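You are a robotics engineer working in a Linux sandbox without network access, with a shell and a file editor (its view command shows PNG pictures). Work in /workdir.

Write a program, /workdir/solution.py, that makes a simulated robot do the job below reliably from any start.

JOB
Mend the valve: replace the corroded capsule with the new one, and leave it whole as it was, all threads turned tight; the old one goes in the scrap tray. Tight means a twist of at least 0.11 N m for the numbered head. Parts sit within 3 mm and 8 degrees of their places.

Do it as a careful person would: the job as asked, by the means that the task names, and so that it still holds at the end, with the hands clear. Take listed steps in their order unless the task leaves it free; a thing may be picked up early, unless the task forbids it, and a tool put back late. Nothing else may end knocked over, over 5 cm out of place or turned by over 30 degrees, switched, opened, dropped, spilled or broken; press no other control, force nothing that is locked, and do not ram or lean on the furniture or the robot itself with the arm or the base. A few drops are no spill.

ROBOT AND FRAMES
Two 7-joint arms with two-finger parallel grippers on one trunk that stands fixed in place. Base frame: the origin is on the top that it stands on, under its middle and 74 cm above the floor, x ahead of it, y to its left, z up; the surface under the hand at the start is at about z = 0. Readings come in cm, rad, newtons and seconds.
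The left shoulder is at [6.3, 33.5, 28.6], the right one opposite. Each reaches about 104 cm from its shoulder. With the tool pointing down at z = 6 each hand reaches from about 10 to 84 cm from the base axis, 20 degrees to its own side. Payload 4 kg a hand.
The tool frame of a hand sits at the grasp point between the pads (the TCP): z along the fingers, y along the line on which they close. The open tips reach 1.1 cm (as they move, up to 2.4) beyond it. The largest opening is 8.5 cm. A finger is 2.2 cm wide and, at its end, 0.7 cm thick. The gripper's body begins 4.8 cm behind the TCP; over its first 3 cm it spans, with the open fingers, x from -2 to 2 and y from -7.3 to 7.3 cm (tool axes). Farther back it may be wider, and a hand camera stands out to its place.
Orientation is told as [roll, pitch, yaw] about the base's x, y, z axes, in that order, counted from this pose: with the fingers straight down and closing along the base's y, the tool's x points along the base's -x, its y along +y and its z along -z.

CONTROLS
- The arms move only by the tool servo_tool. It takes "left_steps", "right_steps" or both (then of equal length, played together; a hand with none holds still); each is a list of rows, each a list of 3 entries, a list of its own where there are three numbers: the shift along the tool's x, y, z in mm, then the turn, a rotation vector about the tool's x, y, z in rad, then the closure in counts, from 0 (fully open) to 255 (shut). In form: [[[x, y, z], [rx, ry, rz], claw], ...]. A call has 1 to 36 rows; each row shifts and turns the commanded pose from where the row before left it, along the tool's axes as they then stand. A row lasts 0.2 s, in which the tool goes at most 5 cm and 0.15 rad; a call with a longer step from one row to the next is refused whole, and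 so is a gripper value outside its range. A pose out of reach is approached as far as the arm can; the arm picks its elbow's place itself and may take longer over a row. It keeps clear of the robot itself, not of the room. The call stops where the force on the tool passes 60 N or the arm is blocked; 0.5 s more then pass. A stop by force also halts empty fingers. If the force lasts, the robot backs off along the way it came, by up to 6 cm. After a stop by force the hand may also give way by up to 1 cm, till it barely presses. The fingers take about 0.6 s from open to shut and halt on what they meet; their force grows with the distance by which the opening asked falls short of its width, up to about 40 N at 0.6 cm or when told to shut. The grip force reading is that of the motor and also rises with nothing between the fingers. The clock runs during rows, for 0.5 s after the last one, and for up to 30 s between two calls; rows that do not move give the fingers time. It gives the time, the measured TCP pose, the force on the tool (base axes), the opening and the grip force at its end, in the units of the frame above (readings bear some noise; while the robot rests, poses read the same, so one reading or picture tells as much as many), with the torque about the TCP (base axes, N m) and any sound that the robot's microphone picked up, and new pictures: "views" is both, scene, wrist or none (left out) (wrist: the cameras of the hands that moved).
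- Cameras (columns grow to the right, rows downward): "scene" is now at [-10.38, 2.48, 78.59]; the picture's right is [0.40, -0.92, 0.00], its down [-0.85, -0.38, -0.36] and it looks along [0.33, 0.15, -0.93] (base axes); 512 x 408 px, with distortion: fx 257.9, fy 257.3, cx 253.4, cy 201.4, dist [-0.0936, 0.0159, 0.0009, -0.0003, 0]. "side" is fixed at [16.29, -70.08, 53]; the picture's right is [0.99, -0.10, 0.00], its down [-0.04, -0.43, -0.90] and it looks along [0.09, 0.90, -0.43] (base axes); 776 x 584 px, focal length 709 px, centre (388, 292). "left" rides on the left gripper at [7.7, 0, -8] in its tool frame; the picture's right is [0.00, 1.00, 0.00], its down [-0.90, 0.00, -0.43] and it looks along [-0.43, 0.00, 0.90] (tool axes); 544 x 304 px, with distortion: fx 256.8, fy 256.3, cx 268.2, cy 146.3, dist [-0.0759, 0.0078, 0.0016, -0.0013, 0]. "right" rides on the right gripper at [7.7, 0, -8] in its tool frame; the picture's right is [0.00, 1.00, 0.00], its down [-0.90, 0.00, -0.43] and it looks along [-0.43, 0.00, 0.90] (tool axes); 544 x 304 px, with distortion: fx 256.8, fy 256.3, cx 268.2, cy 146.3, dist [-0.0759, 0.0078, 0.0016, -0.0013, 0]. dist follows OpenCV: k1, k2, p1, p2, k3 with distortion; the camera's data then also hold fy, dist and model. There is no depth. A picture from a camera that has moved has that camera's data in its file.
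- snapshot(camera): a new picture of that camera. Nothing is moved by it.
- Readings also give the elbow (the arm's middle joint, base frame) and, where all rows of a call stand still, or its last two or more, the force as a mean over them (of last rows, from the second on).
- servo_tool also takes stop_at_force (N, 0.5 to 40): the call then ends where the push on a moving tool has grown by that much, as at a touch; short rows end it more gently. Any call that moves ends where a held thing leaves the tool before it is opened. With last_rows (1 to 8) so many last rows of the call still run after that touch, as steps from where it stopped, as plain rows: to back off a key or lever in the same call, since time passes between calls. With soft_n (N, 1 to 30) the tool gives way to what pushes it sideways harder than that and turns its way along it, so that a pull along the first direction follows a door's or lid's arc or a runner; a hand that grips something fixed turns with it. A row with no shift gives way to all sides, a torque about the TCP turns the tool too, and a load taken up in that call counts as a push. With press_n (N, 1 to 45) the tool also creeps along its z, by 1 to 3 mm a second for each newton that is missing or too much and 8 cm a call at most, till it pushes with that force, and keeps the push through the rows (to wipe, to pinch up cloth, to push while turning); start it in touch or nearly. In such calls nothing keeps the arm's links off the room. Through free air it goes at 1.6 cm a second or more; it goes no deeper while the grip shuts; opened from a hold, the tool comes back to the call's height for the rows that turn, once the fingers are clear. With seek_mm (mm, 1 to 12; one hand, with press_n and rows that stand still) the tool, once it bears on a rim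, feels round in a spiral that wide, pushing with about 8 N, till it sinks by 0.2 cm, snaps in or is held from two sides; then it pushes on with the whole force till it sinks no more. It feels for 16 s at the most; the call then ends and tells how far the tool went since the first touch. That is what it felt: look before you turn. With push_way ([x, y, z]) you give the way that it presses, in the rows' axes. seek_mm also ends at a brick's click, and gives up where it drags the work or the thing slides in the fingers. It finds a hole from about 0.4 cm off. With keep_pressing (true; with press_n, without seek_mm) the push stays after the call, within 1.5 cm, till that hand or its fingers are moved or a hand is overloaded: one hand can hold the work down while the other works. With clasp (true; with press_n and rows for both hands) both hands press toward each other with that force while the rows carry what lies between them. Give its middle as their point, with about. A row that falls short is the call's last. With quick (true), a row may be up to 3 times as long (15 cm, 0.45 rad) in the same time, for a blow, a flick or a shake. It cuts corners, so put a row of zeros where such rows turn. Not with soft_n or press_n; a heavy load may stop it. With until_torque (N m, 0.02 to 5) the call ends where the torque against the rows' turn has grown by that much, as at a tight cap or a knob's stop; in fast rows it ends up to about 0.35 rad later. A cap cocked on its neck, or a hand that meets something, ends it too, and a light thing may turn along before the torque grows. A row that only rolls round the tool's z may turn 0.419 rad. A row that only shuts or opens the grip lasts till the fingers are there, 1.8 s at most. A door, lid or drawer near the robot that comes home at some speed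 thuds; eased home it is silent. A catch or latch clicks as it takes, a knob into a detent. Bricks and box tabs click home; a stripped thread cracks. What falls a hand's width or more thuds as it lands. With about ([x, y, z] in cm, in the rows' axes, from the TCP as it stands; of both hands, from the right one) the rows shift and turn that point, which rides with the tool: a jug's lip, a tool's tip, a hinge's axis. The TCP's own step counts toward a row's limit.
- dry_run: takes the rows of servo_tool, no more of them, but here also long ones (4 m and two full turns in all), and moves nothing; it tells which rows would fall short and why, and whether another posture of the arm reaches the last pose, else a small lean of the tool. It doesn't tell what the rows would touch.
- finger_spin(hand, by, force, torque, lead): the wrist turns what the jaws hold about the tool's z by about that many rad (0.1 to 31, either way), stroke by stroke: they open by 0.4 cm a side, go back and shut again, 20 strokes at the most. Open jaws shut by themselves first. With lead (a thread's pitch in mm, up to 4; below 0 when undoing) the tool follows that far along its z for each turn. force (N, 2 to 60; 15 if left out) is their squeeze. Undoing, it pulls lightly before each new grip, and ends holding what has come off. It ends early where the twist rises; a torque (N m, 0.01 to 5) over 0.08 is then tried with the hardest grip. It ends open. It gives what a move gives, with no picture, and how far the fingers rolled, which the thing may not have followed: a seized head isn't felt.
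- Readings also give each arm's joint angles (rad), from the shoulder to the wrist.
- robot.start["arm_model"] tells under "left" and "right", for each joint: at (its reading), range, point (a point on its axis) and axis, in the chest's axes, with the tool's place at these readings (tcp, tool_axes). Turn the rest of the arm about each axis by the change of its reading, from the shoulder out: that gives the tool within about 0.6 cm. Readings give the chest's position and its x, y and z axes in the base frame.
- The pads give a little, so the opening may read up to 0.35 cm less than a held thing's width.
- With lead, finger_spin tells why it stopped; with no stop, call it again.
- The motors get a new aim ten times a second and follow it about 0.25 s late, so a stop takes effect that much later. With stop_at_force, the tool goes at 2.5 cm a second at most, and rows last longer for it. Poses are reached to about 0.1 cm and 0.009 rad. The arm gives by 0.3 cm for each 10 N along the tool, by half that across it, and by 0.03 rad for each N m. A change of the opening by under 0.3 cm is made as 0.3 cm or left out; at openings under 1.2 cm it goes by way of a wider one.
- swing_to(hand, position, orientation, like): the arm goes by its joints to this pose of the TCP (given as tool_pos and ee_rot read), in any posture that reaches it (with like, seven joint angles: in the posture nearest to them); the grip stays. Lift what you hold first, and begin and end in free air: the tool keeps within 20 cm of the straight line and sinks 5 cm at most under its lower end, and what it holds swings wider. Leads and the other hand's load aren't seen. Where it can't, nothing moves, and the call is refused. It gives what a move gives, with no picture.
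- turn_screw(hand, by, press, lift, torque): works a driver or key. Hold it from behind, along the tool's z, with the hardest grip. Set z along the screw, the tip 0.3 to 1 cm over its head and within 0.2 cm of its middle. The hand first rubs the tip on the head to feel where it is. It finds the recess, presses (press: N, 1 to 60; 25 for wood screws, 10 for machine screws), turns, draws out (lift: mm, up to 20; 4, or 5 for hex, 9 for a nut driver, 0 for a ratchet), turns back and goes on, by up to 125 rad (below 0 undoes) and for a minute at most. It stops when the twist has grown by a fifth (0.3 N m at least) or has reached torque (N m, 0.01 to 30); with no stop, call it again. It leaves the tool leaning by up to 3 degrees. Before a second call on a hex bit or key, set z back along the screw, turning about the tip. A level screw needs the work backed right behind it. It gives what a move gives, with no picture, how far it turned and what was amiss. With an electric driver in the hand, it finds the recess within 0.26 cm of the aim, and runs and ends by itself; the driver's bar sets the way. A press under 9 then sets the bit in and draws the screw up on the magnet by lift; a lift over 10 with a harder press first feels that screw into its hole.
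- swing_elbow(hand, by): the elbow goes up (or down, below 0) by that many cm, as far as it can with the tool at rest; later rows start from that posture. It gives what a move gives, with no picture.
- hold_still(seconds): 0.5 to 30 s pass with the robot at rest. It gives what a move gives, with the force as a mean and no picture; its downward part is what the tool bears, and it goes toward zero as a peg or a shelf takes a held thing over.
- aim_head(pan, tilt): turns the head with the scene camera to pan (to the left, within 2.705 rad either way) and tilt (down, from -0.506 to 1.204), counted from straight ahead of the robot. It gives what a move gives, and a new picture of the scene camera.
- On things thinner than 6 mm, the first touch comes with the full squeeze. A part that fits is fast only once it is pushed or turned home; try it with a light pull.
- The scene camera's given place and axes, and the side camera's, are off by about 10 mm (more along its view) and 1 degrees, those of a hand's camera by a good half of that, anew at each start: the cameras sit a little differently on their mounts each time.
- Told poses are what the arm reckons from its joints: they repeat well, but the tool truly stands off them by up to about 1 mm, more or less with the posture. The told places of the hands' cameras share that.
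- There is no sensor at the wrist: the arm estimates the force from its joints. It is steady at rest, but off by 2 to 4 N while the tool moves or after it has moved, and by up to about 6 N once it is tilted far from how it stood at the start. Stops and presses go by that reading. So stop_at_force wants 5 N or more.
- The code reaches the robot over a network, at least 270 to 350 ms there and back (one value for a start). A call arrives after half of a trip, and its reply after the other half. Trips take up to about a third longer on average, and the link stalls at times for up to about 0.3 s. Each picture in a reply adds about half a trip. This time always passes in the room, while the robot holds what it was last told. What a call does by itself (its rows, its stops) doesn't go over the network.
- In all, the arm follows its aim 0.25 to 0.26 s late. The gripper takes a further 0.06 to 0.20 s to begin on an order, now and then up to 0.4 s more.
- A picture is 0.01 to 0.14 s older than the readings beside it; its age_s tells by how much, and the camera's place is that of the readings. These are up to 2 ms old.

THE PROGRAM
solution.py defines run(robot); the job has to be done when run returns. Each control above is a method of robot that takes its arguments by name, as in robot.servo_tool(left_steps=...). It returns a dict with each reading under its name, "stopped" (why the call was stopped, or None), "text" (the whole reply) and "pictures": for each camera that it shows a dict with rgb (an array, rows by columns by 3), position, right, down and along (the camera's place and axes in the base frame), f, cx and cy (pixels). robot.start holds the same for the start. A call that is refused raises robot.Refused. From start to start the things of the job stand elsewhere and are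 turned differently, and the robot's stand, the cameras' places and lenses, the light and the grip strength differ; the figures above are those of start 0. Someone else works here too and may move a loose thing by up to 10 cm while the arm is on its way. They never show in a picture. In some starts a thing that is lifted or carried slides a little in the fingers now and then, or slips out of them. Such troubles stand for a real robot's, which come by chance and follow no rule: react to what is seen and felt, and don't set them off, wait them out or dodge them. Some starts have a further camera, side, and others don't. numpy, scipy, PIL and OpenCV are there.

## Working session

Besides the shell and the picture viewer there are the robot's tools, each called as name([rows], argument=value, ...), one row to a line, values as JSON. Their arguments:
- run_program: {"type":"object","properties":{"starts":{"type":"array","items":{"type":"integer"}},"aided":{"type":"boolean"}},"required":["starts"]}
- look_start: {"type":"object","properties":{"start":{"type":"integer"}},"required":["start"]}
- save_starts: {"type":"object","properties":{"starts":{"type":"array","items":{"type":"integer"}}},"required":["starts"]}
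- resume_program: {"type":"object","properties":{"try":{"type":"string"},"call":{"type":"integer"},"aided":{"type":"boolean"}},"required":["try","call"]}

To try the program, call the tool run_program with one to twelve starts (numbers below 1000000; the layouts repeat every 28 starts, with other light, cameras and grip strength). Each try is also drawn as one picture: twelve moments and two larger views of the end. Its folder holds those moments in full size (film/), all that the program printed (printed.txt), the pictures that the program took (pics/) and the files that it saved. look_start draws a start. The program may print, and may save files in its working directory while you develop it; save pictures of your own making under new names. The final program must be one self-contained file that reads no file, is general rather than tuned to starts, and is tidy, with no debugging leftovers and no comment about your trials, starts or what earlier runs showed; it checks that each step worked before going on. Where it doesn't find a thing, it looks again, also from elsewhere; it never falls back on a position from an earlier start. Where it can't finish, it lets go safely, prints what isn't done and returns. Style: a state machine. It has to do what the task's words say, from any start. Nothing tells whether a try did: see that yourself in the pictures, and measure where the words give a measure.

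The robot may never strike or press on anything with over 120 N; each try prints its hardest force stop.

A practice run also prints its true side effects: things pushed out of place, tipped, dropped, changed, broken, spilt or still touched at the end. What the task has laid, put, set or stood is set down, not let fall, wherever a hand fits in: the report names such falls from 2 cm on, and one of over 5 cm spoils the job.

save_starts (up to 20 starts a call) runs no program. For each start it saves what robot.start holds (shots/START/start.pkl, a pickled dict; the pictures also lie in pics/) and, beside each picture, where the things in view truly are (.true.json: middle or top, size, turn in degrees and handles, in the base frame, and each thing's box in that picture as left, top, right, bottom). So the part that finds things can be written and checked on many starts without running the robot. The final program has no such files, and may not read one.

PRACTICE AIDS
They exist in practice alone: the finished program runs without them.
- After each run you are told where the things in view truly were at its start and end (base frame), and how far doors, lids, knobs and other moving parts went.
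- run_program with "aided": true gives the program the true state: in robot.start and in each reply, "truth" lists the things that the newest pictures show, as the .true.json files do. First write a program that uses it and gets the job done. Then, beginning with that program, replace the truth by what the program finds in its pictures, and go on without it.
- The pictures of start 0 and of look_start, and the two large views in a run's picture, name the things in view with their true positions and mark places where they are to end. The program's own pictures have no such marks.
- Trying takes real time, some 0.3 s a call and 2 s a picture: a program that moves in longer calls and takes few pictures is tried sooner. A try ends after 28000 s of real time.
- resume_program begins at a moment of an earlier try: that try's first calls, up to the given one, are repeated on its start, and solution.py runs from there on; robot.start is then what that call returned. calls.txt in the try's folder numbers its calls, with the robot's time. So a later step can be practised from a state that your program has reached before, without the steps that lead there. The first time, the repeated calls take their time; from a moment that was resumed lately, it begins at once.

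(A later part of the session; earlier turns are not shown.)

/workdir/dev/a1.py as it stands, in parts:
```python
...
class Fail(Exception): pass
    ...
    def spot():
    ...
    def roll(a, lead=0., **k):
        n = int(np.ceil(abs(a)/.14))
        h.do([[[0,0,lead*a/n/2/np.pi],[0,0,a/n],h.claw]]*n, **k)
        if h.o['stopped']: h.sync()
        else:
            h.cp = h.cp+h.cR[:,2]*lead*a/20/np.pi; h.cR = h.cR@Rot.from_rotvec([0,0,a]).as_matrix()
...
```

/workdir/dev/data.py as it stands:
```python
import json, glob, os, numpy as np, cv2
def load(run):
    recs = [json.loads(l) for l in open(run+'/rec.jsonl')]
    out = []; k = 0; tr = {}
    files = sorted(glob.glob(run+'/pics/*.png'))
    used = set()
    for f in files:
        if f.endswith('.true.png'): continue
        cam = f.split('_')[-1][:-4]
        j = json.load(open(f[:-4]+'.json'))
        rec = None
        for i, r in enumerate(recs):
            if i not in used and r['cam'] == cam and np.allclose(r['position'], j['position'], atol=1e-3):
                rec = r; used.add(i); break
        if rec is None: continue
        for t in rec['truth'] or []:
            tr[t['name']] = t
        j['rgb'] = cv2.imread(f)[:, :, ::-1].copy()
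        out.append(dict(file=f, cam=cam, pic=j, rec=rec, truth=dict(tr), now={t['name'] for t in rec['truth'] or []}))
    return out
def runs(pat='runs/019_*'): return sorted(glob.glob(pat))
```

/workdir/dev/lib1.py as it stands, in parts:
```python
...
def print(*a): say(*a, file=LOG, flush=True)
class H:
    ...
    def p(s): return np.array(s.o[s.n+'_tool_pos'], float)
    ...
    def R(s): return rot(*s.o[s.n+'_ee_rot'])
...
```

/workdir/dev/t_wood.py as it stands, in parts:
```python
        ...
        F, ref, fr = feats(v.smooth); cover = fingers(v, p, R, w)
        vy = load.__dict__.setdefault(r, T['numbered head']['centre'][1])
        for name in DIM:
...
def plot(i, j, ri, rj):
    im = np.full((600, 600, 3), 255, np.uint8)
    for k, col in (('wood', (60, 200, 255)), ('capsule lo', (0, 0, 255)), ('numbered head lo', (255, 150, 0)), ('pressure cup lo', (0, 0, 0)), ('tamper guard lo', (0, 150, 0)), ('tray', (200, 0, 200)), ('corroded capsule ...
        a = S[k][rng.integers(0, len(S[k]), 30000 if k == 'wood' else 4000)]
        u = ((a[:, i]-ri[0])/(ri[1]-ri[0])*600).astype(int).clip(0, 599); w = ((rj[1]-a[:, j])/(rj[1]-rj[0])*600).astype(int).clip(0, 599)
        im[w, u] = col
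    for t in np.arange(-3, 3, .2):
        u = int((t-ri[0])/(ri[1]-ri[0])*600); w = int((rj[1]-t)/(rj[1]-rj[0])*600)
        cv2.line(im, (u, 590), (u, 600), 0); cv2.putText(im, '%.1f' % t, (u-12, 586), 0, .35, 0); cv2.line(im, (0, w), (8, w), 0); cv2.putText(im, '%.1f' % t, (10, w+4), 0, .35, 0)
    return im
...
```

View /workdir/v/m1.png

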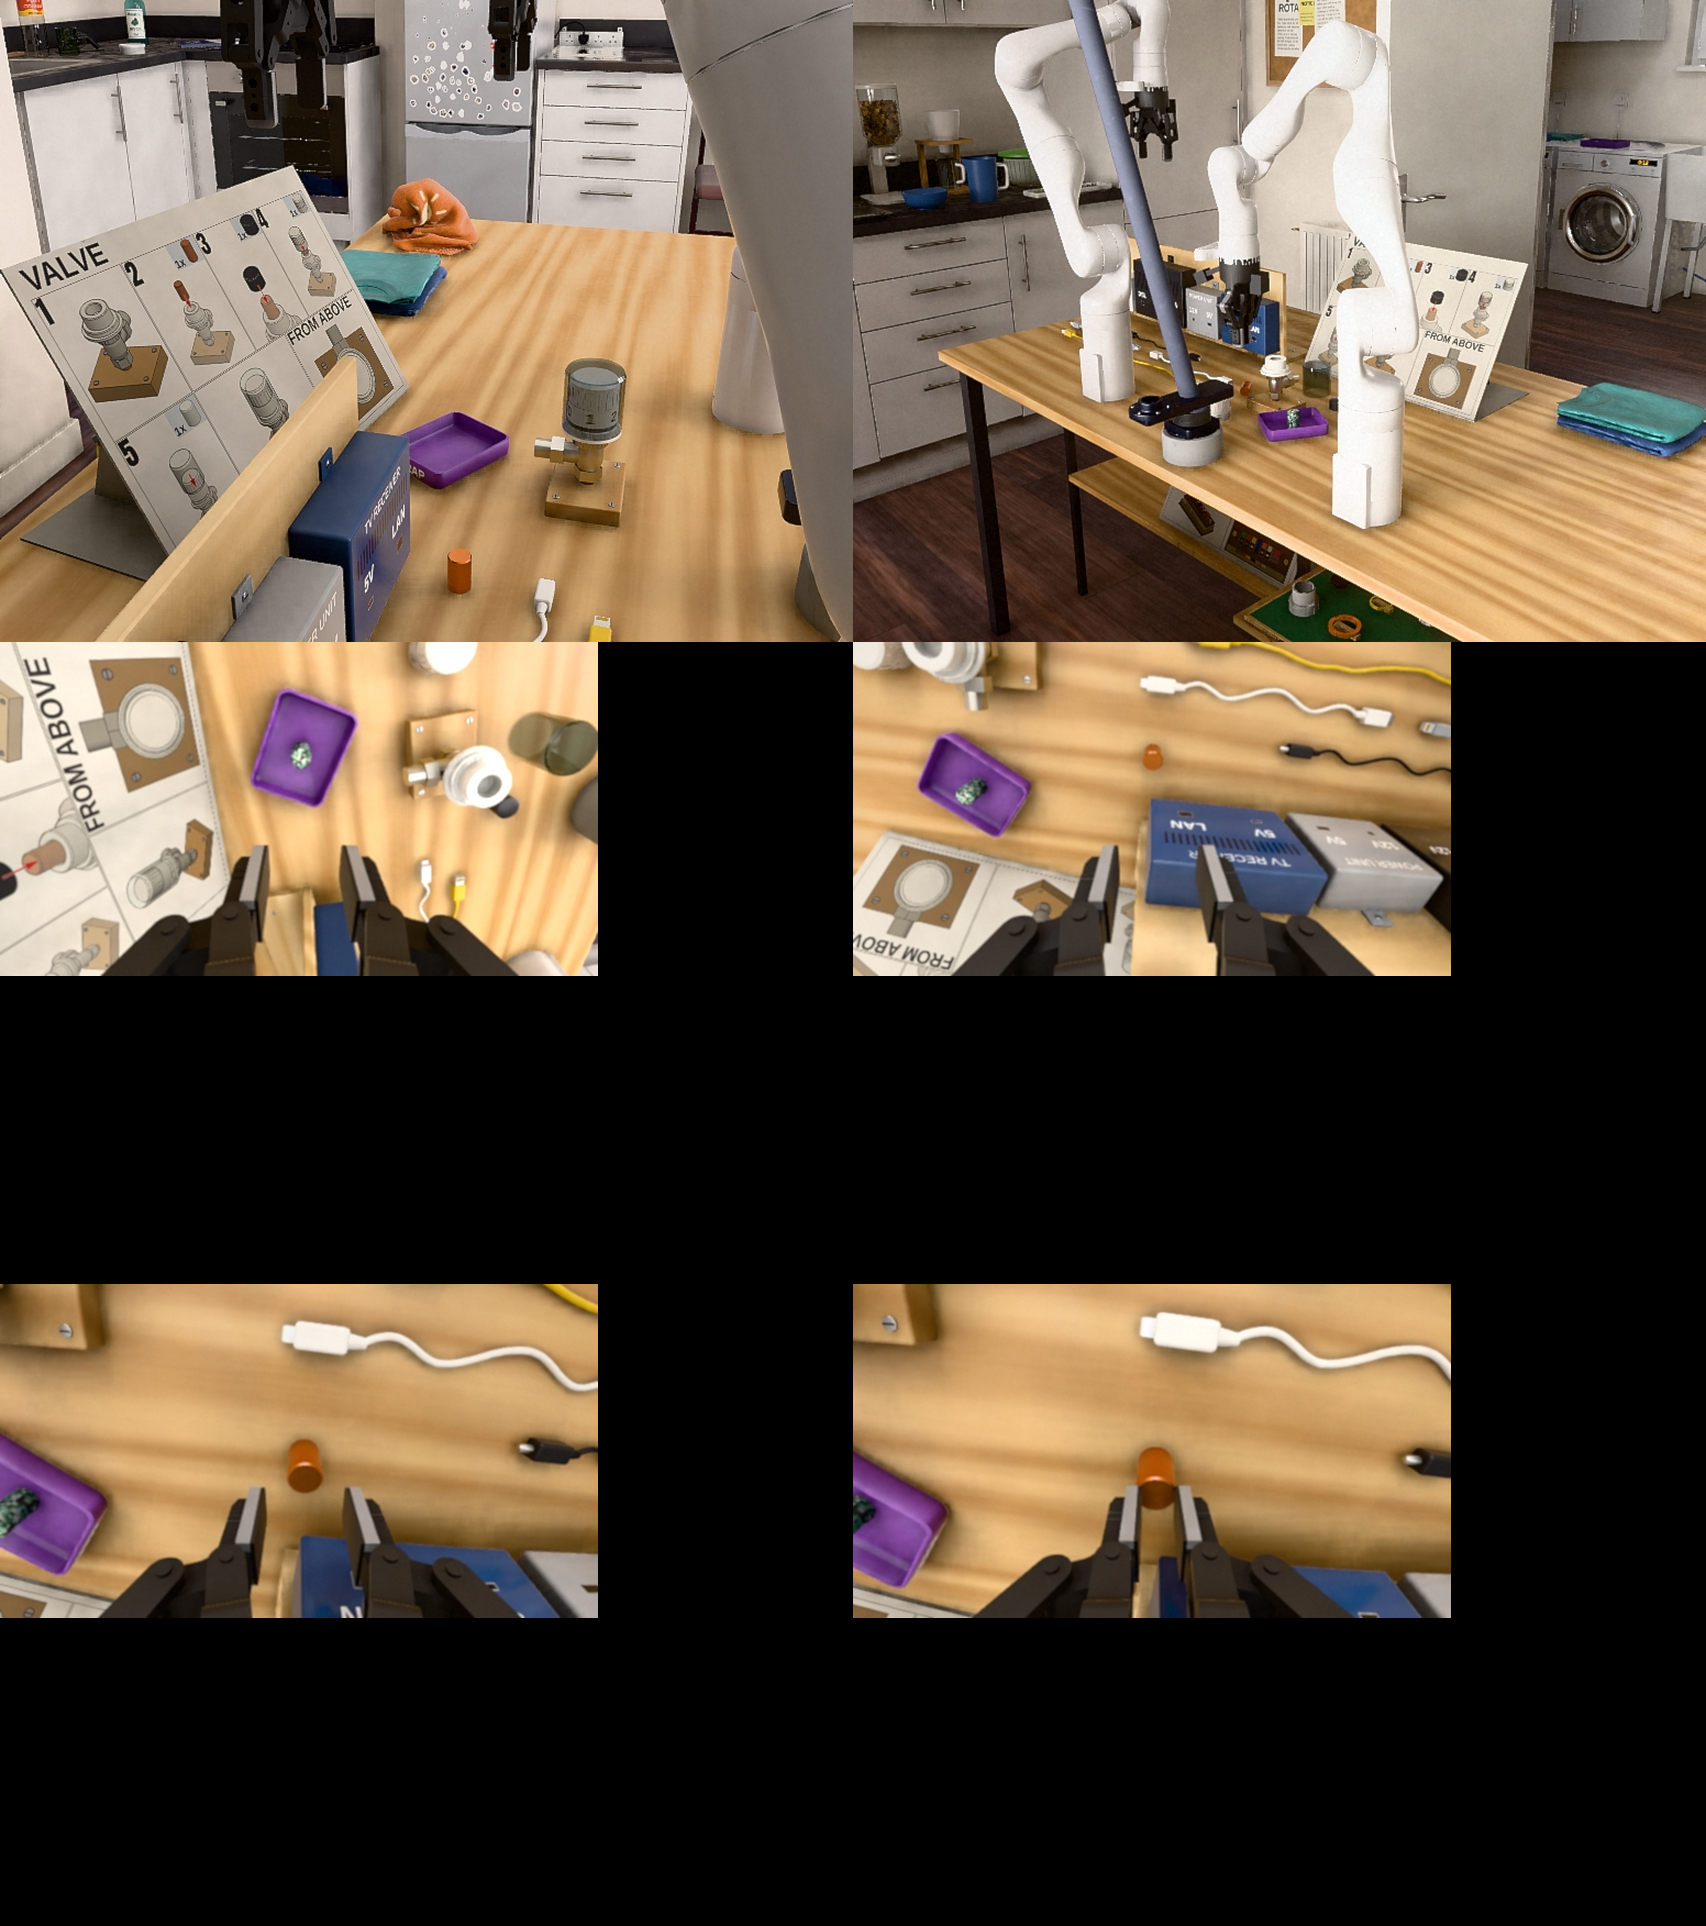

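```bash
cd /workdir && cat > dev/p1_vision.py <<'EOF'
"""Replace the corroded capsule of the valve. Lengths are in cm and angles in rad, in the base frame."""
from dataclasses import dataclass

import cv2
import numpy as np
from scipy import ndimage
from scipy.optimize import least_squares
from scipy.spatial.transform import Rotation

AHEAD, LEFT, UP = np.eye(3)


@dataclass(frozen=True)
class Part:
    name: str
    radius: float
    height: float
    bevel: float    # chamfer round the top
    seat: float     # height of its foot when it is fitted to the valve
    bare: float     # length above its foot that the fingers leave free
    tint: str


GUARD = Part("tamper guard", 2.8, 6.0, 0.2, 7.8, 2.6, "smoke")
HEAD = Part("numbered head", 2.35, 4.2, 0.25, 8.8, 1.2, "white")
CUP = Part("pressure cup", 1.4, 1.7, 0.05, 10.7, 0.2, "black")
OLD = Part("corroded capsule", 1.0, 3.2, 0.05, 8.8, 1.7, "green")
NEW = Part("new capsule", 1.0, 3.2, 0.05, 8.8, 1.7, "copper")


@dataclass
class Pose:
    """Middle of a part, and its axis from foot to top."""
    centre: np.ndarray
    axis: np.ndarray

    @property
    def lying(self):
        return abs(self.axis[2]) < 0.5


# ---------------------------------------------------------------- geometry

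def unit(v):
    return v / np.maximum(np.linalg.norm(v, axis=-1, keepdims=True), 1e-9)


def turn(vector):
    return Rotation.from_rotvec(vector).as_matrix()


def level(heading):
    return np.stack([np.cos(heading), np.sin(heading), np.zeros_like(heading)], -1)


def across(axis):
    """Two unit vectors square to the axis and to each other."""
    u = unit(np.cross(axis, [0.53, 0.81, 0.25]))
    return u, np.cross(axis, u)


def grid(*ranges):
    return np.stack(np.meshgrid(*ranges, indexing="ij"), -1).reshape(-1, len(ranges))


def drum(centre, radius, height, axis=UP):
    """Points round both ends of a cylinder."""
    u, v = across(axis)
    rim = radius * level(np.arange(24) * np.pi / 12) @ np.array([u, v, axis])
    return np.vstack([centre + rim + axis * height / 2, centre + rim - axis * height / 2])


def standing(part, spot, foot=0.0):
    return Pose(np.array([spot[0], spot[1], foot + part.height / 2]), UP)


def tip_length(width):
    """How far the finger tips reach beyond the TCP at this opening."""
    sine = 0.651 - (8.5 - width) / 11.43
    return 1.1 + 5.715 * (np.sqrt(1 - sine ** 2) - 0.759)


def ramp(x, zero, one):
    return np.clip((x - zero) / (one - zero), 0, 1).astype(np.float32)


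# ---------------------------------------------------------------- pictures

class View:
    """A picture with its camera, its colours sorted into tints, and a mask of what is hidden."""

    def __init__(self, picture, mount=np.zeros(7)):
        self.picture = picture
        self.rgb = cv2.GaussianBlur(np.asarray(picture["rgb"], np.float32)[..., :3], (0, 0), 0.7)
        self.clear = np.ones(self.rgb.shape[:2], np.float32)
        self.remount(mount)
        self.tints = self.sort_colours()

    def remount(self, mount):
        """Correct the told camera by a shift, a turn and a change of focal length."""
        told = self.picture
        axes = np.array([told["right"], told["down"], told["along"]], float)
        self.origin = np.array(told["position"], float) + mount[:3] @ axes
        self.axes = turn(mount[3:6]) @ axes
        self.focal = np.array([told["f"], told.get("fy", told["f"])]) * (1 + mount[6])

    def sort_colours(self):
        """Membership from 0 to 1 in each tint, judged against the colour of the wooden top."""
        log = np.log(self.rgb + 4)
        colour = np.stack([log[..., 0] - log[..., 1], log[..., 1] - log[..., 2], log[..., 1]])
        wooden = (abs(colour[0] - 0.28) < 0.2) & (abs(colour[1] - 0.6) < 0.38) & (self.rgb[..., 0] > 100)
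        wood = np.median(colour[:, wooden], 1) if wooden.any() else np.array([0.25, 0.45, 5.0])
        red, yellow, light = colour - wood[:, None, None]
        rust = red + 0.15 * np.clip(light, -0.7, 1)
        pale = ramp(yellow, -0.14, -0.24) * ramp(yellow, -0.8, -0.65)
        return {
            "wood": ramp(abs(rust), 0.11, 0.06) * ramp(yellow, -0.26, -0.16)
            * ramp(yellow + 0.6 * light, 0.45, 0.25) * ramp(light, -0.85, -0.6),
            "copper": ramp(rust, 0.11, 0.2) * ramp(yellow, -0.2, 0.0),
            "purple": ramp(yellow, -0.6, -0.8) * ramp(red, -0.1, 0.05),
            "white": pale * ramp(red, -0.04, -0.1) * ramp(red, -0.42, -0.34) * ramp(light, -0.55, -0.2),
            "black": ramp(light, -0.55, -0.95) * ramp(red, 0.34, 0.24) * ramp(yellow, -0.85, -0.7),
            "smoke": np.maximum(ramp(rust, -0.03, -0.08), ramp(light, -0.3, -0.55) * ramp(rust, 0.07, 0.02))
            * ramp(light, 0.25, 0.05) * ramp(light, -1.7, -1.3) * ramp(yellow, -0.8, -0.6),
            "green": ramp(cv2.GaussianBlur(red + wood[0], (0, 0), 1.2), 0.0, -0.07) * ramp(yellow, -0.7, -0.5),
        }

    def project(self, points):
        local = (np.asarray(points, float) - self.origin) @ self.axes.T
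        x, y = (np.clip(local[..., i] / np.maximum(local[..., 2], 1e-3), -2, 2) for i in (0, 1))
        k1, k2, p1, p2, k3 = self.picture.get("dist", np.zeros(5))
        r2 = x * x + y * y
        gain = 1 + r2 * (k1 + r2 * (k2 + r2 * k3))
        bent = np.stack([x * gain + 2 * p1 * x * y + p2 * (r2 + 2 * x * x),
                         y * gain + 2 * p2 * x * y + p1 * (r2 + 2 * y * y)], -1)
        return bent * self.focal + [self.picture["cx"], self.picture["cy"]]

    @staticmethod
    def sample(image, pixels):
        """Values of the image at the pixels; zero outside it."""
        flat = pixels.reshape(-1, 2).astype(np.float32)
        padded = np.resize(flat, (len(flat) // 1024 + 1, 1024, 2))
        values = cv2.remap(image, padded, None, cv2.INTER_LINEAR)
        return values.reshape(-1, *image.shape[2:])[:len(flat)].reshape(pixels.shape[:-1] + image.shape[2:])

    def hide(self, points):
        """Mask out the convex thing that these points span."""
        points = points[(points - self.origin) @ self.axes[2] > 0.3]
        if len(points) > 2:
            cv2.fillConvexPoly(self.clear, cv2.convexHull(np.round(self.project(points)).astype(np.int32)), 0)

    def hide_fingers(self, position, rotation, width):
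        tip = tip_length(width) - 0.4
        side = [(width / 2 - 0.05, tip), (width / 2 + 1.2, tip), (width / 2 - 0.05, -6), (8, -4.8), (8, -6)]
        for sign in (-1, 1):
            self.hide(position + np.array([(x, sign * y, z) for x in (-1.2, 1.2) for y, z in side]) @ rotation.T)


def blob_scores(view, part, centres, axis):
    """For each centre, how well the part's tint fills its silhouette and stops there."""
    u, v = across(unit(centres - view.origin))
    ways = level(np.arange(16) * np.pi / 8)
    ways = ways[:, :1] * u[:, None] + ways[:, 1:2] * v[:, None]
    along = (ways @ axis)[..., None]
    rim = np.sign(along) * axis * part.height / 2 + part.radius * unit(ways - along * axis)
    rim, ways = (np.concatenate([a, (a + np.roll(a, 1, 1)) / 2], 1) for a in (rim, ways))

    def share(offsets):
        pixels = view.project(centres[:, None] + offsets)
        clear = view.sample(view.clear, pixels)
        tint = view.sample(view.tints[part.tint], pixels)
        return (tint * clear).sum(1) / np.maximum(clear.sum(1), 1), clear.mean(1)

    inside, seen = share(np.concatenate([0.4 * rim[:, :16], 0.82 * rim], 1))
    outside, seen_round = share(rim + (0.25 + 0.1 * part.radius) * ways)
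    return (inside - outside) * ramp(seen, 0.45, 0.7) * ramp(seen_round, 0.2, 0.4)


def best_blob(view, part, centres, axes):
    """The best of the given centres and axes, as (score, pose)."""
    blurred = cv2.blur(view.tints[part.tint] * view.clear, (5, 5))
    centres = centres[view.sample(blurred, view.project(centres)) > 0.3]
    best = 0.0, None
    for axis in axes if len(centres) else ():
        scores = blob_scores(view, part, centres, axis)
        if scores.max() > best[0]:
            best = scores.max(), Pose(centres[scores.argmax()], axis)
    return best


def outline(part, pose, eye):
    """Points of the part's silhouette, relative to its middle, with their outward normals."""
    axis = pose.axis
    height = (eye - pose.centre) @ axis
    u = eye - pose.centre - height * axis
    grazing = np.arccos(min(1.0, part.radius / max(np.linalg.norm(u), 1e-6)))
    u = unit(u)
    frame = np.array([u, np.cross(axis, u), axis])
    angles = (np.arange(48) - 23.5) * np.pi / 24
    near = np.where((abs(angles) > grazing) == (height > 0), 1.0, -1.0)[:, None]
    radial = level(angles) @ frame
    sight = unit(pose.centre + part.radius * radial + near * axis * part.height / 2 - eye)
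    normal = unit(np.cross(np.cross(axis, radial), sight))
    normal *= np.sign(np.sum(normal * (radial + near * axis), 1))[:, None]
    steep = (np.sum(normal * radial, 1) > normal @ axis)[:, None]
    inset = (near > 0) * part.bevel * np.where(steep, axis, radial)
    points = [part.radius * radial + near * axis * part.height / 2 - inset]
    normals = [normal]
    for side in level(np.array([-grazing, grazing])) @ frame if grazing > 0.3 else ():
        steps = np.linspace(-0.4, 0.4, 8)[:, None]
        points.append(part.radius * side + steps * part.height * axis)
        normals.append(np.tile(side, (8, 1)))
    return np.vstack(points), np.vstack(normals)


def find_edges(view, tint, points, normals, reach):
    """The edge of a tinted thing near each outline point: pixels, outward directions and weights."""
    pixels = view.project(points)
    sight = unit(points - view.origin)
    tangent = unit(view.project(points + 0.01 * np.cross(sight, normals)) - pixels)
    outward = tangent[:, ::-1] * [1, -1]
    outward *= np.sign(np.sum(outward * (view.project(points + 0.01 * normals) - pixels), 1))[:, None]
    steps = np.arange(-reach - 2, reach + 2.1, 0.25)
    lines = pixels[:, None] + steps[:, None] * outward[:, None]
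    colour, member, clear = (view.sample(a, lines) for a in (view.rgb, view.tints[tint], view.clear))
    slope = np.linalg.norm(colour[:, 10:-6] - colour[:, 6:-10], axis=-1)
    steps = steps[8:-8]
    belief = (slope * (0.1 + member[:, :-16]) * (1.1 - member[:, 16:]) * clear[:, :-16] * clear[:, 16:]
              * np.exp(-0.5 * (steps / reach) ** 2))
    mass = slope ** 3 * np.exp(-0.5 * (steps - steps[belief.argmax(1), None]) ** 2) + 1e-9
    offset = (mass * steps).sum(1) / mass.sum(1)
    return pixels + offset[:, None] * outward, outward, np.minimum(belief.max(1) / 10, 1)


def edge_errors(view, points, edges):
    pixels, outward, _ = edges
    return np.sum((view.project(points) - pixels) * outward, 1)


def softened(errors, weights):
    """Residuals for least squares in which a stray edge counts little."""
    return 0.5 * np.sign(errors) * np.sqrt(weights * np.log1p((errors / 0.7) ** 2))


def fit_pose(view, part, pose, shifts, turns=()):
    """Move the pose onto the edges in the picture. Each of the shifts and turns is one freedom,
    as long as its likely error. Returns the share of the outline that fits, and the pose."""
    ways = np.zeros((len(shifts) + len(turns), 6))
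    ways[:len(shifts), :3] = shifts
    ways[len(shifts):, 3:] = np.reshape(turns, (-1, 3))

    def moved(x):
        step = x @ ways
        return pose.centre + step[:3], turn(step[3:])

    x = np.zeros(len(ways))
    pixel = np.linalg.norm(pose.centre - view.origin) / view.focal[0]
    for reach in (max(3.0, 0.35 / pixel), max(2.0, 0.15 / pixel), 2.0):
        centre, spin = moved(x)
        points, normals = outline(part, Pose(centre, spin @ pose.axis), view.origin)
        edges = find_edges(view, part.tint, centre + points, normals, reach)
        body = points @ spin

        def errors(x):
            centre, spin = moved(x)
            return edge_errors(view, centre + body @ spin.T, edges)

        x = least_squares(lambda x: np.r_[softened(errors(x) * 2 / reach, edges[2]), x], x, ftol=1e-4).x
    centre, spin = moved(x)
    seen = view.sample(view.clear, edges[0]).sum()
    return np.sum(edges[2] * (abs(errors(x)) < 1.2)) / max(seen, 20), Pose(centre, spin @ pose.axis)
EOF
cat > dev/t_det.py <<'EOF'
import sys, time; sys.path.insert(0,'dev')
from data import *; from p1_vision import *
M = json.load(open('dev/mounts.json'))
R0 = np.diag([-1., 1., -1.])
TN = {GUARD: 'tamper guard', HEAD: 'numbered head', CUP: 'pressure cup', OLD: 'corroded capsule', NEW: 'capsule'}
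def views(r, start=5):
    d = load(r); valve = np.array(d[6]['truth']['tamper guard']['centre'])
    for x in d[start:]:
        if x['cam'] not in ('left', 'right') or 'left_tool_pos' not in x['rec']: continue
        v = View(x['pic'], np.array(M[r])); rec = x['rec']; n = x['cam']
        v.p = np.array(rec[n+'_tool_pos']); v.R = Rotation.from_euler('xyz', rec[n+'_ee_rot']).as_matrix()@R0; v.w = rec[n+'_gripper_width']; v.g = rec[n+'_gripper_force']
        v.hide_fingers(v.p, v.R, v.w); v.valve = valve; v.x = x
        yield v
if __name__ == '__main__':
    np.set_printoptions(precision=2, suppress=True, linewidth=200)
    E = {}; t0 = time.time(); n = 0
    G = grid(np.arange(-15, 55, .4), np.arange(-45, 45, .4))
    for r in runs():
        for v in views(r):
            if v.g > 8: continue
            T = v.x['truth']
            v.hide(drum(v.valve*[1, 1, 0]+[0, 0, 10.2], 3.2, 7.4))
            for part in (GUARD, HEAD, CUP, NEW):
                t = T.get(TN[part]); 
                sc, pose = best_blob(v, part, np.c_[G, np.full(len(G), part.height/2)], [UP]); n += 1
                c = np.array(t['centre']) if t else np.full(3, 99.)
                on = c[2] < 4 and t['tilt'] < 5
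                if pose is None: q = 0; e = np.full(3, 99)
                else:
                    q, pose = fit_pose(v, part, pose, [AHEAD, LEFT]); e = pose.centre-c
                near = np.linalg.norm(c[:2]-v.p[:2]) < 1.5
                if on and np.linalg.norm(e) < 1.5: E.setdefault((part.name, 'true', 'far' if not near else 'hi' if v.p[2] > 18 else 'lo'), []).append(np.r_[sc, q, v.R.T@e])
                else:
                    E.setdefault((part.name, 'false', ''), []).append(np.r_[sc, q, 0, 0, 0])
                    if on and near: print('MISS', part.name, v.x['file'], round(sc, 2), round(q, 2), e)
                    elif sc > .55 and q > .5: print('FALSE', part.name, v.x['file'], round(sc, 2), round(q, 2), pose.centre, c)
    print((time.time()-t0)/n)
    for k, a in sorted(E.items()):
        a = np.array(a)
        print(k, len(a), 'blob', np.percentile(a[:, 0], [0, 10, 50, 90, 100]), 'edge', np.percentile(a[:, 1], [0, 10, 50, 90, 100]), *(('mean', a[:, 2:4].mean(0), 'sd', a[:, 2:4].std(0), 'max', abs(a[:, 2:4]).max(0)) if k[1] == 'true' else ()))
EOF
time python dev/t_det.py 2>&1 | tail -70
```

```text
FALSE pressure cup runs/019_start23/pics/038_left.png 0.6 0.51 [36.11  2.32  0.85] [99. 99. 99.]
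FALSE pressure cup runs/019_start23/pics/040_left.png 0.63 0.56 [35.72  2.18  0.85] [99. 99. 99.]
FALSE pressure cup runs/019_start23/pics/161_left.png 0.6 0.54 [36.03  2.31  0.85] [23.  -1.1 11.6]
FALSE tamper guard runs/019_start23/pics/217_left.png 0.78 0.54 [  8.51 -32.08   3.  ] [34. -1.  3.]
FALSE tamper guard runs/019_start23/pics/241_left.png 0.56 0.52 [55.28 -6.55  3.  ] [23.  -1.  10.8]
FALSE numbered head runs/019_start24/pics/011_left.png 0.77 0.71 [ 48.84 -19.89   2.1 ] [23.   4.  10.9]
FALSE tamper guard runs/019_start24/pics/017_left.png 0.66 0.62 [38.92 44.08  3.  ] [23.   4.  10.8]
FALSE numbered head runs/019_start24/pics/020_left.png 0.66 0.51 [ 2.64 32.25  2.1 ] [23.   4.  10.9]
FALSE numbered head runs/019_start24/pics/021_left.png 0.79 0.51 [-9.66 44.36  2.1 ] [23.   4.  10.9]
FALSE numbered head runs/019_start24/pics/036_left.png 0.94 0.54 [ 49.45 -18.7    2.1 ] [23.   4.  10.9]
FALSE pressure cup runs/019_start24/pics/039_left.png 0.59 0.63 [36.22  7.26  0.85] [99. 99. 99.]
FALSE numbered head runs/019_start24/pics/040_left.png 0.95 0.6 [-9.61 43.5   2.1 ] [23.   4.  10.9]
FALSE numbered head runs/019_start24/pics/046_left.png 0.84 0.52 [47.25 -9.97  2.1 ] [23.   4.  10.9]
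FALSE pressure cup runs/019_start24/pics/109_left.png 0.57 0.58 [36.34  7.24  0.85] [23.   4.  11.6]
FALSE pressure cup runs/019_start24/pics/123_left.png 0.6 0.59 [36.27  7.23  0.85] [ 31.2 -13.    0.9]
FALSE numbered head runs/019_start24/pics/138_left.png 0.61 0.58 [ 48.72 -18.99   2.1 ] [31.1 -3.9  2.1]
FALSE pressure cup runs/019_start24/pics/153_left.png 0.59 0.53 [36.36  7.16  0.85] [ 31.2 -13.    0.9]
FALSE pressure cup runs/019_start24/pics/167_left.png 0.6 0.61 [36.22  7.25  0.85] [23.   4.  11.6]
FALSE numbered head runs/019_start24/pics/217_left.png 0.99 0.63 [ 49.42 -18.67   2.1 ] [23.   4.  10.9]
FALSE pressure cup runs/019_start24/pics/238_left.png 0.59 0.51 [-8.44  7.62  0.85] [23.   4.  11.6]
FALSE numbered head runs/019_start25/pics/010_left.png 0.61 0.51 [ 49.32 -27.52   2.1 ] [ 23.  -11.   10.9]
FALSE numbered head runs/019_start25/pics/014_left.png 0.91 0.72 [-10.2   31.44   2.1 ] [ 23.  -11.   10.9]
FALSE numbered head runs/019_start25/pics/016_left.png 0.91 0.6 [ 51.48 -27.84   2.1 ] [ 23.  -11.   10.9]
FALSE numbered head runs/019_start25/pics/018_left.png 0.73 0.64 [-10.09  41.83   2.1 ] [ 23.  -11.   10.9]
FALSE numbered head runs/019_start25/pics/036_left.png 0.69 0.55 [-10.25  42.17   2.1 ] [ 23.  -11.   10.9]
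FALSE numbered head runs/019_start26/pics/005_right.png 0.57 0.5 [44.74 -5.45  2.1 ] [23.   9.  10.9]
FALSE tamper guard runs/019_start26/pics/007_right.png 0.78 0.66 [  8.04 -32.15   3.  ] [23.   9.  10.8]
FALSE numbered head runs/019_start26/pics/013_right.png 0.72 0.55 [-9.42 31.58  2.1 ] [23.   9.  10.9]
FALSE numbered head runs/019_start26/pics/036_right.png 0.58 0.62 [  3.42 -31.49   2.1 ] [23.   9.  10.9]
FALSE pressure cup runs/019_start27/pics/005_left.png 0.64 0.56 [38.22 38.83  0.85] [99. 99. 99.]
FALSE tamper guard runs/019_start27/pics/012_left.png 0.76 0.55 [  8.06 -32.63   3.  ] [ 23.  -11.   10.8]
FALSE numbered head runs/019_start27/pics/019_left.png 0.79 0.67 [-9.58 36.63  2.1 ] [ 23.  -11.   10.9]
FALSE pressure cup runs/019_start27/pics/035_left.png 0.64 0.65 [30.89 23.09  0.85] [99. 99. 99.]
FALSE numbered head runs/019_start27/pics/038_left.png 0.8 0.56 [-9.28 36.31  2.1 ] [ 23.  -11.   10.9]
FALSE pressure cup runs/019_start27/pics/135_left.png 0.63 0.63 [39.08  8.67  0.85] [14.9 -3.2  0.9]
FALSE numbered head runs/019_start27/pics/232_left.png 0.79 0.76 [  9.82 -11.3    2.1 ] [ 23.  -11.   10.9]
FALSE pressure cup runs/019_start27/pics/236_left.png 0.66 0.68 [30.88 23.04  0.85] [ 23.1 -11.   11.6]
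FALSE numbered head runs/019_start28/pics/009_right.png 0.77 0.52 [ 54.66 -19.06   2.1 ] [23.   9.  10.9]
FALSE numbered head runs/019_start28/pics/158_right.png 0.56 0.52 [10.97  7.86  2.1 ] [31.1  1.1  2.1]
FALSE pressure cup runs/019_start28/pics/175_right.png 0.61 0.61 [-5.63  1.02  0.85] [23.   8.9 11.6]
FALSE numbered head runs/019_start30/pics/018_left.png 0.66 0.56 [-10.07  35.48   2.1 ] [ 23.  -11.   10.9]
FALSE tamper guard runs/019_start30/pics/020_left.png 0.61 0.53 [ 54.43 -15.32   3.  ] [ 23.  -11.   10.8]
FALSE numbered head runs/019_start30/pics/037_left.png 0.6 0.65 [-10.06  35.82   2.1 ] [ 23.  -11.   10.9]
FALSE numbered head runs/019_start30/pics/168_left.png 1.0 0.98 [ 34.25 -11.68   2.1 ] [ 35.4 -15.5   2.1]
FALSE pressure cup runs/019_start37/pics/006_left.png 0.58 0.81 [ 53.53 -37.49   0.85] [99. 99. 99.]
FALSE pressure cup runs/019_start37/pics/012_left.png 0.59 0.58 [-11.64  -1.43   0.85] [99. 99. 99.]
FALSE numbered head runs/019_start37/pics/013_left.png 0.72 0.58 [  3.62 -17.26   2.1 ] [18.4  5.7 10.9]
FALSE tamper guard runs/019_start37/pics/020_left.png 0.65 0.57 [0.88 2.03 3.  ] [18.4  5.7 10.8]
FALSE tamper guard runs/019_start37/pics/117_left.png 0.71 0.54 [0.91 2.03 3.  ] [26.2 13.5  3. ]
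FALSE tamper guard runs/019_start37/pics/131_left.png 0.68 0.5 [ 4.32 30.26  3.  ] [26.2 13.5  3. ]
FALSE tamper guard runs/019_start37/pics/158_left.png 0.68 0.59 [0.85 2.05 3.  ] [26.2 13.5  3. ]
FALSE pressure cup runs/019_start37/pics/218_left.png 0.75 0.64 [2.69 2.94 0.85] [18.4  5.8 11.6]
FALSE tamper guard runs/019_start37/pics/243_left.png 0.65 0.51 [1.1  2.16 3.  ] [18.4  5.7 10.8]
0.028959645800394555
('new capsule', 'false', '') 176 blob [0.   0.   0.11 0.43 0.63] edge [0.   0.   0.11 0.34 0.66]
('new capsule', 'true', 'far') 165 blob [0.06 0.75 0.91 1.   1.  ] edge [0.15 0.83 1.   1.   1.02] mean [-0.07  0.03] sd [0.22 0.15] max [1.33 1.14]
('new capsule', 'true', 'hi') 12 blob [0.81 0.81 0.9  0.95 0.97] edge [0.83 0.88 0.94 1.   1.  ] mean [-0.08  0.  ] sd [0.07 0.06] max [0.21 0.11]
('new capsule', 'true', 'lo') 12 blob [0.89 0.9  0.98 1.   1.  ] edge [0.64 0.72 0.95 0.98 0.99] mean [-0.19  0.02] sd [0.1  0.08] max [0.35 0.19]
('numbered head', 'false', '') 251 blob [0.09 0.41 0.56 0.77 1.  ] edge [0.01 0.11 0.35 0.59 0.98]
('numbered head', 'true', 'far') 84 blob [0.55 0.8  0.99 1.   1.  ] edge [0.19 0.64 0.86 1.   1.02] mean [-0.1 -0. ] sd [0.19 0.19] max [1.07 1.35]
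('numbered head', 'true', 'hi') 21 blob [0.96 0.99 1.   1.   1.  ] edge [0.77 0.86 0.95 1.   1.  ] mean [-0.06 -0.01] sd [0.06 0.05] max [0.18 0.1 ]
('numbered head', 'true', 'lo') 9 blob [0.87 0.89 1.   1.   1.  ] edge [0.44 0.6  0.95 0.99 1.  ] mean [-0.15 -0.01] sd [0.12 0.05] max [0.43 0.11]
('pressure cup', 'false', '') 293 blob [0.08 0.38 0.5  0.61 0.75] edge [0.06 0.19 0.38 0.57 0.81]
('pressure cup', 'true', 'far') 42 blob [0.61 0.74 0.87 0.98 1.  ] edge [0.7  0.85 0.99 1.   1.06] mean [-0.1   0.02] sd [0.11 0.21] max [0.3  0.91]
('pressure cup', 'true', 'hi') 21 blob [0.63 0.67 0.82 0.92 0.93] edge [0.86 0.89 0.93 1.   1.  ] mean [-0.07  0.01] sd [0.04 0.04] max [0.12 0.11]
('pressure cup', 'true', 'lo') 9 blob [0.55 0.63 0.82 0.97 1.  ] edge [0.4  0.45 0.84 0.92 0.97] mean [-0.02  0.01] sd [0.33 0.06] max [0.91 0.09]
('tamper guard', 'false', '') 198 blob [0.24 0.39 0.55 0.69 0.9 ] edge [0.03 0.07 0.28 0.47 0.66]
('tamper guard', 'true', 'far') 137 blob [0.48 0.77 0.92 0.99 1.  ] edge [0.13 0.51 0.75 0.88 1.02] mean [-0.14  0.03] sd [0.13 0.23] max [0.53 1.14]
('tamper guard', 'true', 'hi') 21 blob [0.85 0.88 0.91 0.97 0.98] edge [0.45 0.58 0.68 0.71 0.73] mean [-0.03  0.03] sd [0.1  0.04] max [0.3  0.11]
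('tamper guard', 'true', 'lo') 9 blob [0.76 0.8  0.85 0.92 0.93] edge [0.35 0.36 0.63 0.72 0.73] mean [-0.12  0.03] sd [0.04 0.08] max [0.19 0.21]
real	0m43.027s
user	0m41.164s
sys	0m1.796s
```

```bash
cd /workdir && cat > dev/t_true.py <<'EOF'
from t_det import *
import dataclasses, pickle
np.set_printoptions(precision=3, suppress=True, linewidth=200)
out = {}; RES = {}
for r in runs():
    obs = []
    for v in views(r):
        T = v.x['truth']
        if v.g > 8: continue
        for part in (HEAD, CUP, NEW, GUARD):
            if TN[part] not in v.x['now']: continue
            t = T[TN[part]]; c = np.array(t['centre'])
            if t['tilt'] > 1: continue
            if part != GUARD and c[2] > 5 and T['tamper guard']['centre'][2] > 5: continue
            if part == NEW and c[2] > 5 and T['pressure cup']['centre'][2] > 5: continue
            if part == CUP and c[2] > 5 and T['numbered head']['centre'][2] > 5: continue
            if c[2] < 5: c[2] = part.height/2
            if part == CUP and c[2] > 5: c[2] = 11.55
            q, pose = fit_pose(v, part, Pose(c, UP), [AHEAD*.3, LEFT*.3])
            if q < .55 or np.linalg.norm(pose.centre-c) > .5: continue
            P, N = outline(part, pose, v.origin); e = find_edges(v, part.tint, pose.centre+P, N, 2.)
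            obs.append((v, part, c, P, e))
    def res(x):
        o = []
        for v, part, c, P, e in obs:
            if part == GUARD: continue
            v.remount(x[:7]); o.append(softened(edge_errors(v, c+P+x[7:10], e), e[2])*.5)
        return np.r_[np.concatenate(o), x/[.5, .5, .5, .01, .01, .01, .01, .1, .1, .1]]
    x = least_squares(res, np.r_[M[r], 0, 0, 0], x_scale=[.5, .5, .5, .01, .01, .01, .01, .1, .1, .1]).x
    m = np.array(M[r])
    print(r[9:], len(obs), x[:3], np.degrees(x[3:6]), round(x[6], 4), x[7:], ' diff', m[:3]-x[:3], np.degrees(m[3:6]-x[3:6]))
    out[r] = x[:7].tolist()
    for v, part, c, P, e in obs:
        v.remount(x[:7]); err = -edge_errors(v, c+P+x[7:10], e)*np.linalg.norm(c-v.origin)/257
        if np.linalg.norm(c[:2]-v.p[:2]) < 1.5:
            RES.setdefault((part.name, c[2] > 5, np.linalg.norm(c-v.origin) > 20), []).append(np.where(e[2][:48] > .5, err[:48], np.nan))
json.dump(out, open('dev/mounts_true.json', 'w'))
np.set_printoptions(precision=2)
for k, a in sorted(RES.items()):
    a = np.array(a)[:, :48]*10
    print(k, len(a), np.nanmedian(a.reshape(len(a), 12, 4).transpose(1, 0, 2).reshape(12, -1), 1))
EOF
cd /workdir && time PYTHONPATH=dev python dev/t_true.py 2>&1 | tail -40
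```

```text
Traceback (most recent call last):
  File "/workdir/dev/t_true.py", line 1, in <module>
    from t_det import *
  File "/workdir/dev/t_det.py", line 2, in <module>
    from data import *; from p1_vision import *
    ^^^^^^^^^^^^^^^^^^
  File "/workdir/dev/data.py", line 1, in <module>
    import json, glob, os, numpy as np, cv2
ModuleNotFoundError: No module named 'cv2'
real	0m0.122s
user	0m0.124s
sys	0m0.040s
```

```bash
cd /workdir && time python dev/t_true.py 2>&1 | tail -40
```

```text
/workdir/dev/t_true.py:41: RuntimeWarning: All-NaN slice encountered
  print(k, len(a), np.nanmedian(a.reshape(len(a), 12, 4).transpose(1, 0, 2).reshape(12, -1), 1))
start101 83 [-0.025 -0.02  -0.024] [-0.267 -0.12   0.025] 0.0015 [-0.025 -0.036  0.002]  diff [ 0.013  0.07  -0.008] [ 0.048  0.026 -0.082]
start20 65 [-0.543  0.161 -0.729] [ 0.067  0.49  -0.141] 0.0016 [-0.044  0.047 -0.029]  diff [0.038 0.109 0.119] [-0.001  0.008  0.285]
start21 45 [-0.409 -0.207 -0.918] [0.179 0.291 0.059] 0.0008 [ 0.057  0.054 -0.026]  diff [0.303 0.407 0.703] [-0.651  0.549  0.311]
start22 63 [-0.69  -0.303 -1.125] [ 0.14  -0.379 -0.397] 0.0011 [ 0.034 -0.014 -0.037]  diff [0.275 0.675 0.907] [-1.264  0.418  0.333]
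start23 71 [-0.083 -0.178 -0.983] [-0.117 -0.205 -0.392] 0.0007 [-0.014  0.022 -0.034]  diff [-0.06   0.329  0.436] [-0.471 -0.153  0.197]
start24 88 [ 0.268 -0.369 -0.401] [ 0.305 -0.16  -0.328] 0.0007 [-0.019  0.    -0.007]  diff [-0.033  0.077 -0.064] [ 0.015 -0.144  0.238]
start25 30 [ 0.101 -0.07  -0.078] [ 0.242  0.505 -0.387] 0.0007 [-0.08  -0.004 -0.003]  diff [-0.15   0.079 -0.053] [ 0.068 -0.42   0.427]
start26 82 [-0.218 -0.711  0.336] [-0.395 -0.078 -0.173] -0.0033 [-0.014 -0.054  0.025]  diff [-0.023  0.038 -0.077] [ 0.135 -0.071  0.055]
start27 71 [-0.134  0.343 -0.229] [-0.488  0.057  0.225] 0.0034 [-0.001  0.013 -0.017]  diff [-0.032 -0.019 -0.018] [ 0.339 -0.049 -0.263]
start28 84 [-0.061  0.208  0.008] [ 0.73  -0.125 -0.303] 0.0017 [ 0.034  0.001 -0.004]  diff [-0.051  0.118 -0.085] [-0.063 -0.139  0.143]
start30 87 [ 0.257 -0.166 -0.644] [ 0.121  0.416 -0.549] 0.0017 [-0.038 -0.009 -0.019]  diff [-0.095 -0.     0.042] [ 0.188 -0.289  0.632]
start37 70 [-0.228 -0.169  0.362] [-0.4   -0.147 -0.278] 0.0038 [ 0.02  -0.015  0.016]  diff [-0.022  0.011 -0.064] [ 0.18  -0.109  0.133]
('new capsule', np.False_, np.False_) 12 [ 0.01 -0.24 -0.25 -0.41 -0.48 -0.46 -0.32 -0.19 -0.07  0.19  0.15  0.13]
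('new capsule', np.False_, np.True_) 12 [-0.2  -0.24 -0.39 -0.61 -0.32 -0.17 -0.09 -0.06 -0.68 -0.38 -0.31 -0.2 ]
('new capsule', np.True_, np.True_) 9 [-0.3  -0.51 -0.05 -0.08 -1.   -1.2  -1.2  -1.23 -0.34 -0.37 -0.71 -0.26]
('numbered head', np.False_, np.False_) 8 [-0.17 -0.37 -0.43 -0.57 -0.38 -0.48 -0.31  0.03 -0.12 -0.3  -0.14 -0.1 ]
('numbered head', np.False_, np.True_) 21 [-0.73 -0.71 -0.74 -0.53 -0.35 -0.22 -0.21 -0.13 -0.33 -0.49 -0.49 -0.7 ]
('numbered head', np.True_, np.False_) 30 [ 0.03 -0.06 -0.37 -0.5  -0.3  -0.23 -0.2  -0.12 -0.57 -0.44 -0.12  0.04]
('numbered head', np.True_, np.True_) 17 [-0.37 -0.46 -0.5  -0.37  0.31 -0.31 -0.26 -0.12 -0.33 -0.52 -0.51 -0.46]
('pressure cup', np.False_, np.False_) 8 [ 0.12  0.54  0.44  0.19  0.17  0.01 -0.25 -0.3  -0.13 -0.18 -0.05  0.23]
('pressure cup', np.False_, np.True_) 21 [-0.25 -0.24 -0.09 -0.36 -0.04  0.09  0.06 -0.15 -0.34 -0.19 -0.3  -0.32]
('pressure cup', np.True_, np.False_) 18 [ 0.12  0.12  0.15 -0.05 -0.05  0.03  0.07 -0.12 -0.22  0.05  0.08  0.15]
('pressure cup', np.True_, np.True_) 13 [-0.02  0.02  0.04 -0.12  0.04 -0.05 -0.13 -0.17 -0.54 -0.04 -0.05  0.02]
('tamper guard', np.False_, np.False_) 7 [ 0.01 -0.19 -0.59 -0.13 -0.77 -0.63 -0.44 -0.61 -0.35 -0.59 -0.24 -0.02]
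('tamper guard', np.False_, np.True_) 21 [-0.96 -0.89 -0.52 -0.12   nan -0.78 -0.86 -1.68 -0.33 -0.58 -1.07 -1.06]
('tamper guard', np.True_, np.False_) 60 [-0.24 -0.52 -0.62 -0.12 -0.3  -0.04  0.1  -0.07 -0.15 -0.69 -0.58 -0.23]
('tamper guard', np.True_, np.True_) 49 [-0.9  -0.85 -0.53 -0.13 -0.41  0.61  0.76 -0.02 -0.01 -0.34 -0.66 -0.81]
real	0m23.449s
user	0m27.368s
sys	0m0.449s
```

```bash
cd /workdir && python - <<'EOF'
import re
s = open('dev/p1_vision.py').read()
s = s.replace("mount=np.zeros(7)", "mount=np.zeros(6)").replace('''by a shift, a turn and a change of focal length."""''', '''by a shift and a turn in its own axes."""''')
s = s.replace("turn(mount[3:6]) @ axes", "turn(mount[3:6]) @ axes").replace('''        self.focal = np.array([told["f"], told.get("fy", told["f"])]) * (1 + mount[6])\n''', '')
s = s.replace('''        self.remount(mount)
''', '''        self.focal = np.array([picture["f"], picture.get("fy", picture["f"])])
        self.remount(mount)
''')
s += '''

def find_guard(view, around, radius, step):
    """The fitted guard within a radius of a spot, as (score, pose)."""
    span = np.arange(-radius, radius, step)
    middle = standing(GUARD, around, GUARD.seat).centre
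    return best_blob(view, GUARD, middle + grid(span, span, [-1.0, 0.0, 1.0]), [UP])


def calibrate(views, around):
    """The camera's mount error and the valve's axis, from views of the fitted guard.
    Returns them with the typical misfit in pixels."""
    guess = np.r_[np.zeros(6), around, 0.0]
    doubt = np.array([0.6] * 3 + [0.01] * 3 + [5, 5, 0.5])
    poses = [find_guard(view, around, 3.0, 0.25)[1] for view in views]
    pairs = [(view, fit_pose(view, GUARD, pose, np.eye(3))[1]) for view, pose in zip(views, poses) if pose]
    x = guess
    for _ in range(3):
        sights = []
        for view, pose in pairs:
            points, normals = outline(GUARD, pose, view.origin)
            upper = points[:, 2] > -GUARD.height * 0.45
            edges = find_edges(view, GUARD.tint, pose.centre + points[upper], normals[upper], 2.0)
            sights.append((view, points[upper], edges))

        def errors(x):
            for view, points, edges in sights:
                view.remount(x[:6])
                yield edge_errors(view, standing(GUARD, x[6:8], GUARD.seat).centre + points, edges) - x[8]

        weights = np.concatenate([edges[2] for _, _, edges in sights])
        x = least_squares(lambda x: np.r_[softened(np.concatenate(list(errors(x))), weights), (x - guess) / doubt],
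                          x, x_scale=doubt).x
        misfit = np.median(abs(np.concatenate(list(errors(x)))))
        pairs = [(view, standing(GUARD, x[6:8], GUARD.seat)) for view, _ in pairs]
    return x[:6], x[6:8], misfit, x[8]
'''
open('dev/p1_vision.py','w').write(s)
EOF
cat > dev/t_cal2.py <<'EOF'
from t_det import *
MT = json.load(open('dev/mounts_true.json'))
np.set_printoptions(precision=2, suppress=True, linewidth=200)
out = {}
for r in runs():
    vs = []
    for v in views(r):
        v.remount(np.zeros(6)); vs.append(v)
        if len(vs) == 9: break
    t0 = time.time()
    m, xy, mis, bias = calibrate(vs, v.valve[:2]+[.5, -.5]); mt = np.array(MT[r][:6]); out[r] = m.tolist()
    errs = []
    for z in (0, 5, 20):
        P = v.p+v.R@[0, 0, z]; v.remount(mt); a = v.project(P); v.remount(m); b = v.project(P); errs.append((a-b)*np.linalg.norm(P-v.origin)/25.7)
    print(r[9:], 'dm', m[:3]-mt[:3], np.degrees(m[3:]-mt[3:]), 'dxy', xy-v.valve[:2], round(mis, 2), round(bias, 2), 'mm', *errs, round(time.time()-t0, 1))
json.dump(out, open('dev/mounts.json', 'w'))
EOF
time python dev/t_cal2.py
```

```text
start101 dm [ 0.01 -0.06 -0.03] [ 0.21  0.03 -0.08] dxy [-0.04 -0.07] 0.3 0.18 mm [ 0.02 -0.08] [ 0.03 -0.02] [0.05 0.43] 0.3
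start20 dm [ 0.01  0.01 -0.  ] [ 0.11 -0.03  0.29] dxy [-0.01  0.04] 0.31 0.35 mm [0.38 0.31] [0.28 0.37] [0.01 0.64] 0.3
start21 dm [ 0.07 -0.1  -0.09] [0.38 0.15 0.09] dxy [0.02 0.05] 0.26 0.27 mm [0.56 0.09] [0.37 0.11] [-0.1  0.8] 0.3
start22 dm [ 0.04 -0.   -0.04] [0.17 0.01 0.13] dxy [-0.    0.01] 0.29 0.13 mm [0.48 0.49] [0.39 0.48] [0.2  0.78] 0.3
start23 dm [-0.07 -0.02 -0.11] [ 0.16 -0.19  0.21] dxy [0.01 0.03] 0.26 0.37 mm [-0.18  0.48] [-0.11  0.32] [0.1  0.45] 0.3
start24 dm [-0.03 -0.04 -0.07] [ 0.18 -0.14  0.22] dxy [-0.01 -0.01] 0.25 0.2 mm [0.11 0.24] [0.14 0.17] [0.23 0.42] 0.3
start25 dm [-0.14 -0.02 -0.03] [ 0.21 -0.4   0.46] dxy [-0.05 -0.02] 0.34 0.12 mm [-0.4   0.31] [-0.25  0.36] [0.16 0.79] 0.3
start26 dm [-0.03 -0.11 -0.05] [ 0.35 -0.09  0.05] dxy [-0.03 -0.02] 0.29 0.3 mm [-0.07 -0.25] [-0.03 -0.18] [0.12 0.53] 0.3
start27 dm [-0.04 -0.13 -0.08] [ 0.48 -0.06 -0.27] dxy [-0.01 -0.02] 0.33 0.13 mm [-0.43 -0.1 ] [-0.27  0.03] [0.18 1.04] 0.4
start28 dm [-0.05  0.03 -0.05] [ 0.02 -0.13  0.14] dxy [ 0.01 -0.01] 0.25 0.23 mm [-0.17  0.5 ] [-0.12  0.39] [0.03 0.31] 0.3
start30 dm [-0.1  -0.09  0.  ] [ 0.25 -0.29  0.62] dxy [-0.04 -0.06] 0.29 0.28 mm [-0.   -0.32] [-0.01 -0.16] [-0.03  0.46] 0.3
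start37 dm [-0.03 -0.11 -0.01] [ 0.33 -0.13  0.13] dxy [-0.02 -0.05] 0.23 0.12 mm [ 0.04 -0.4 ] [ 0.08 -0.21] [0.24 0.6 ] 0.3
real	0m9.973s
user	0m9.780s
sys	0m0.229s
```

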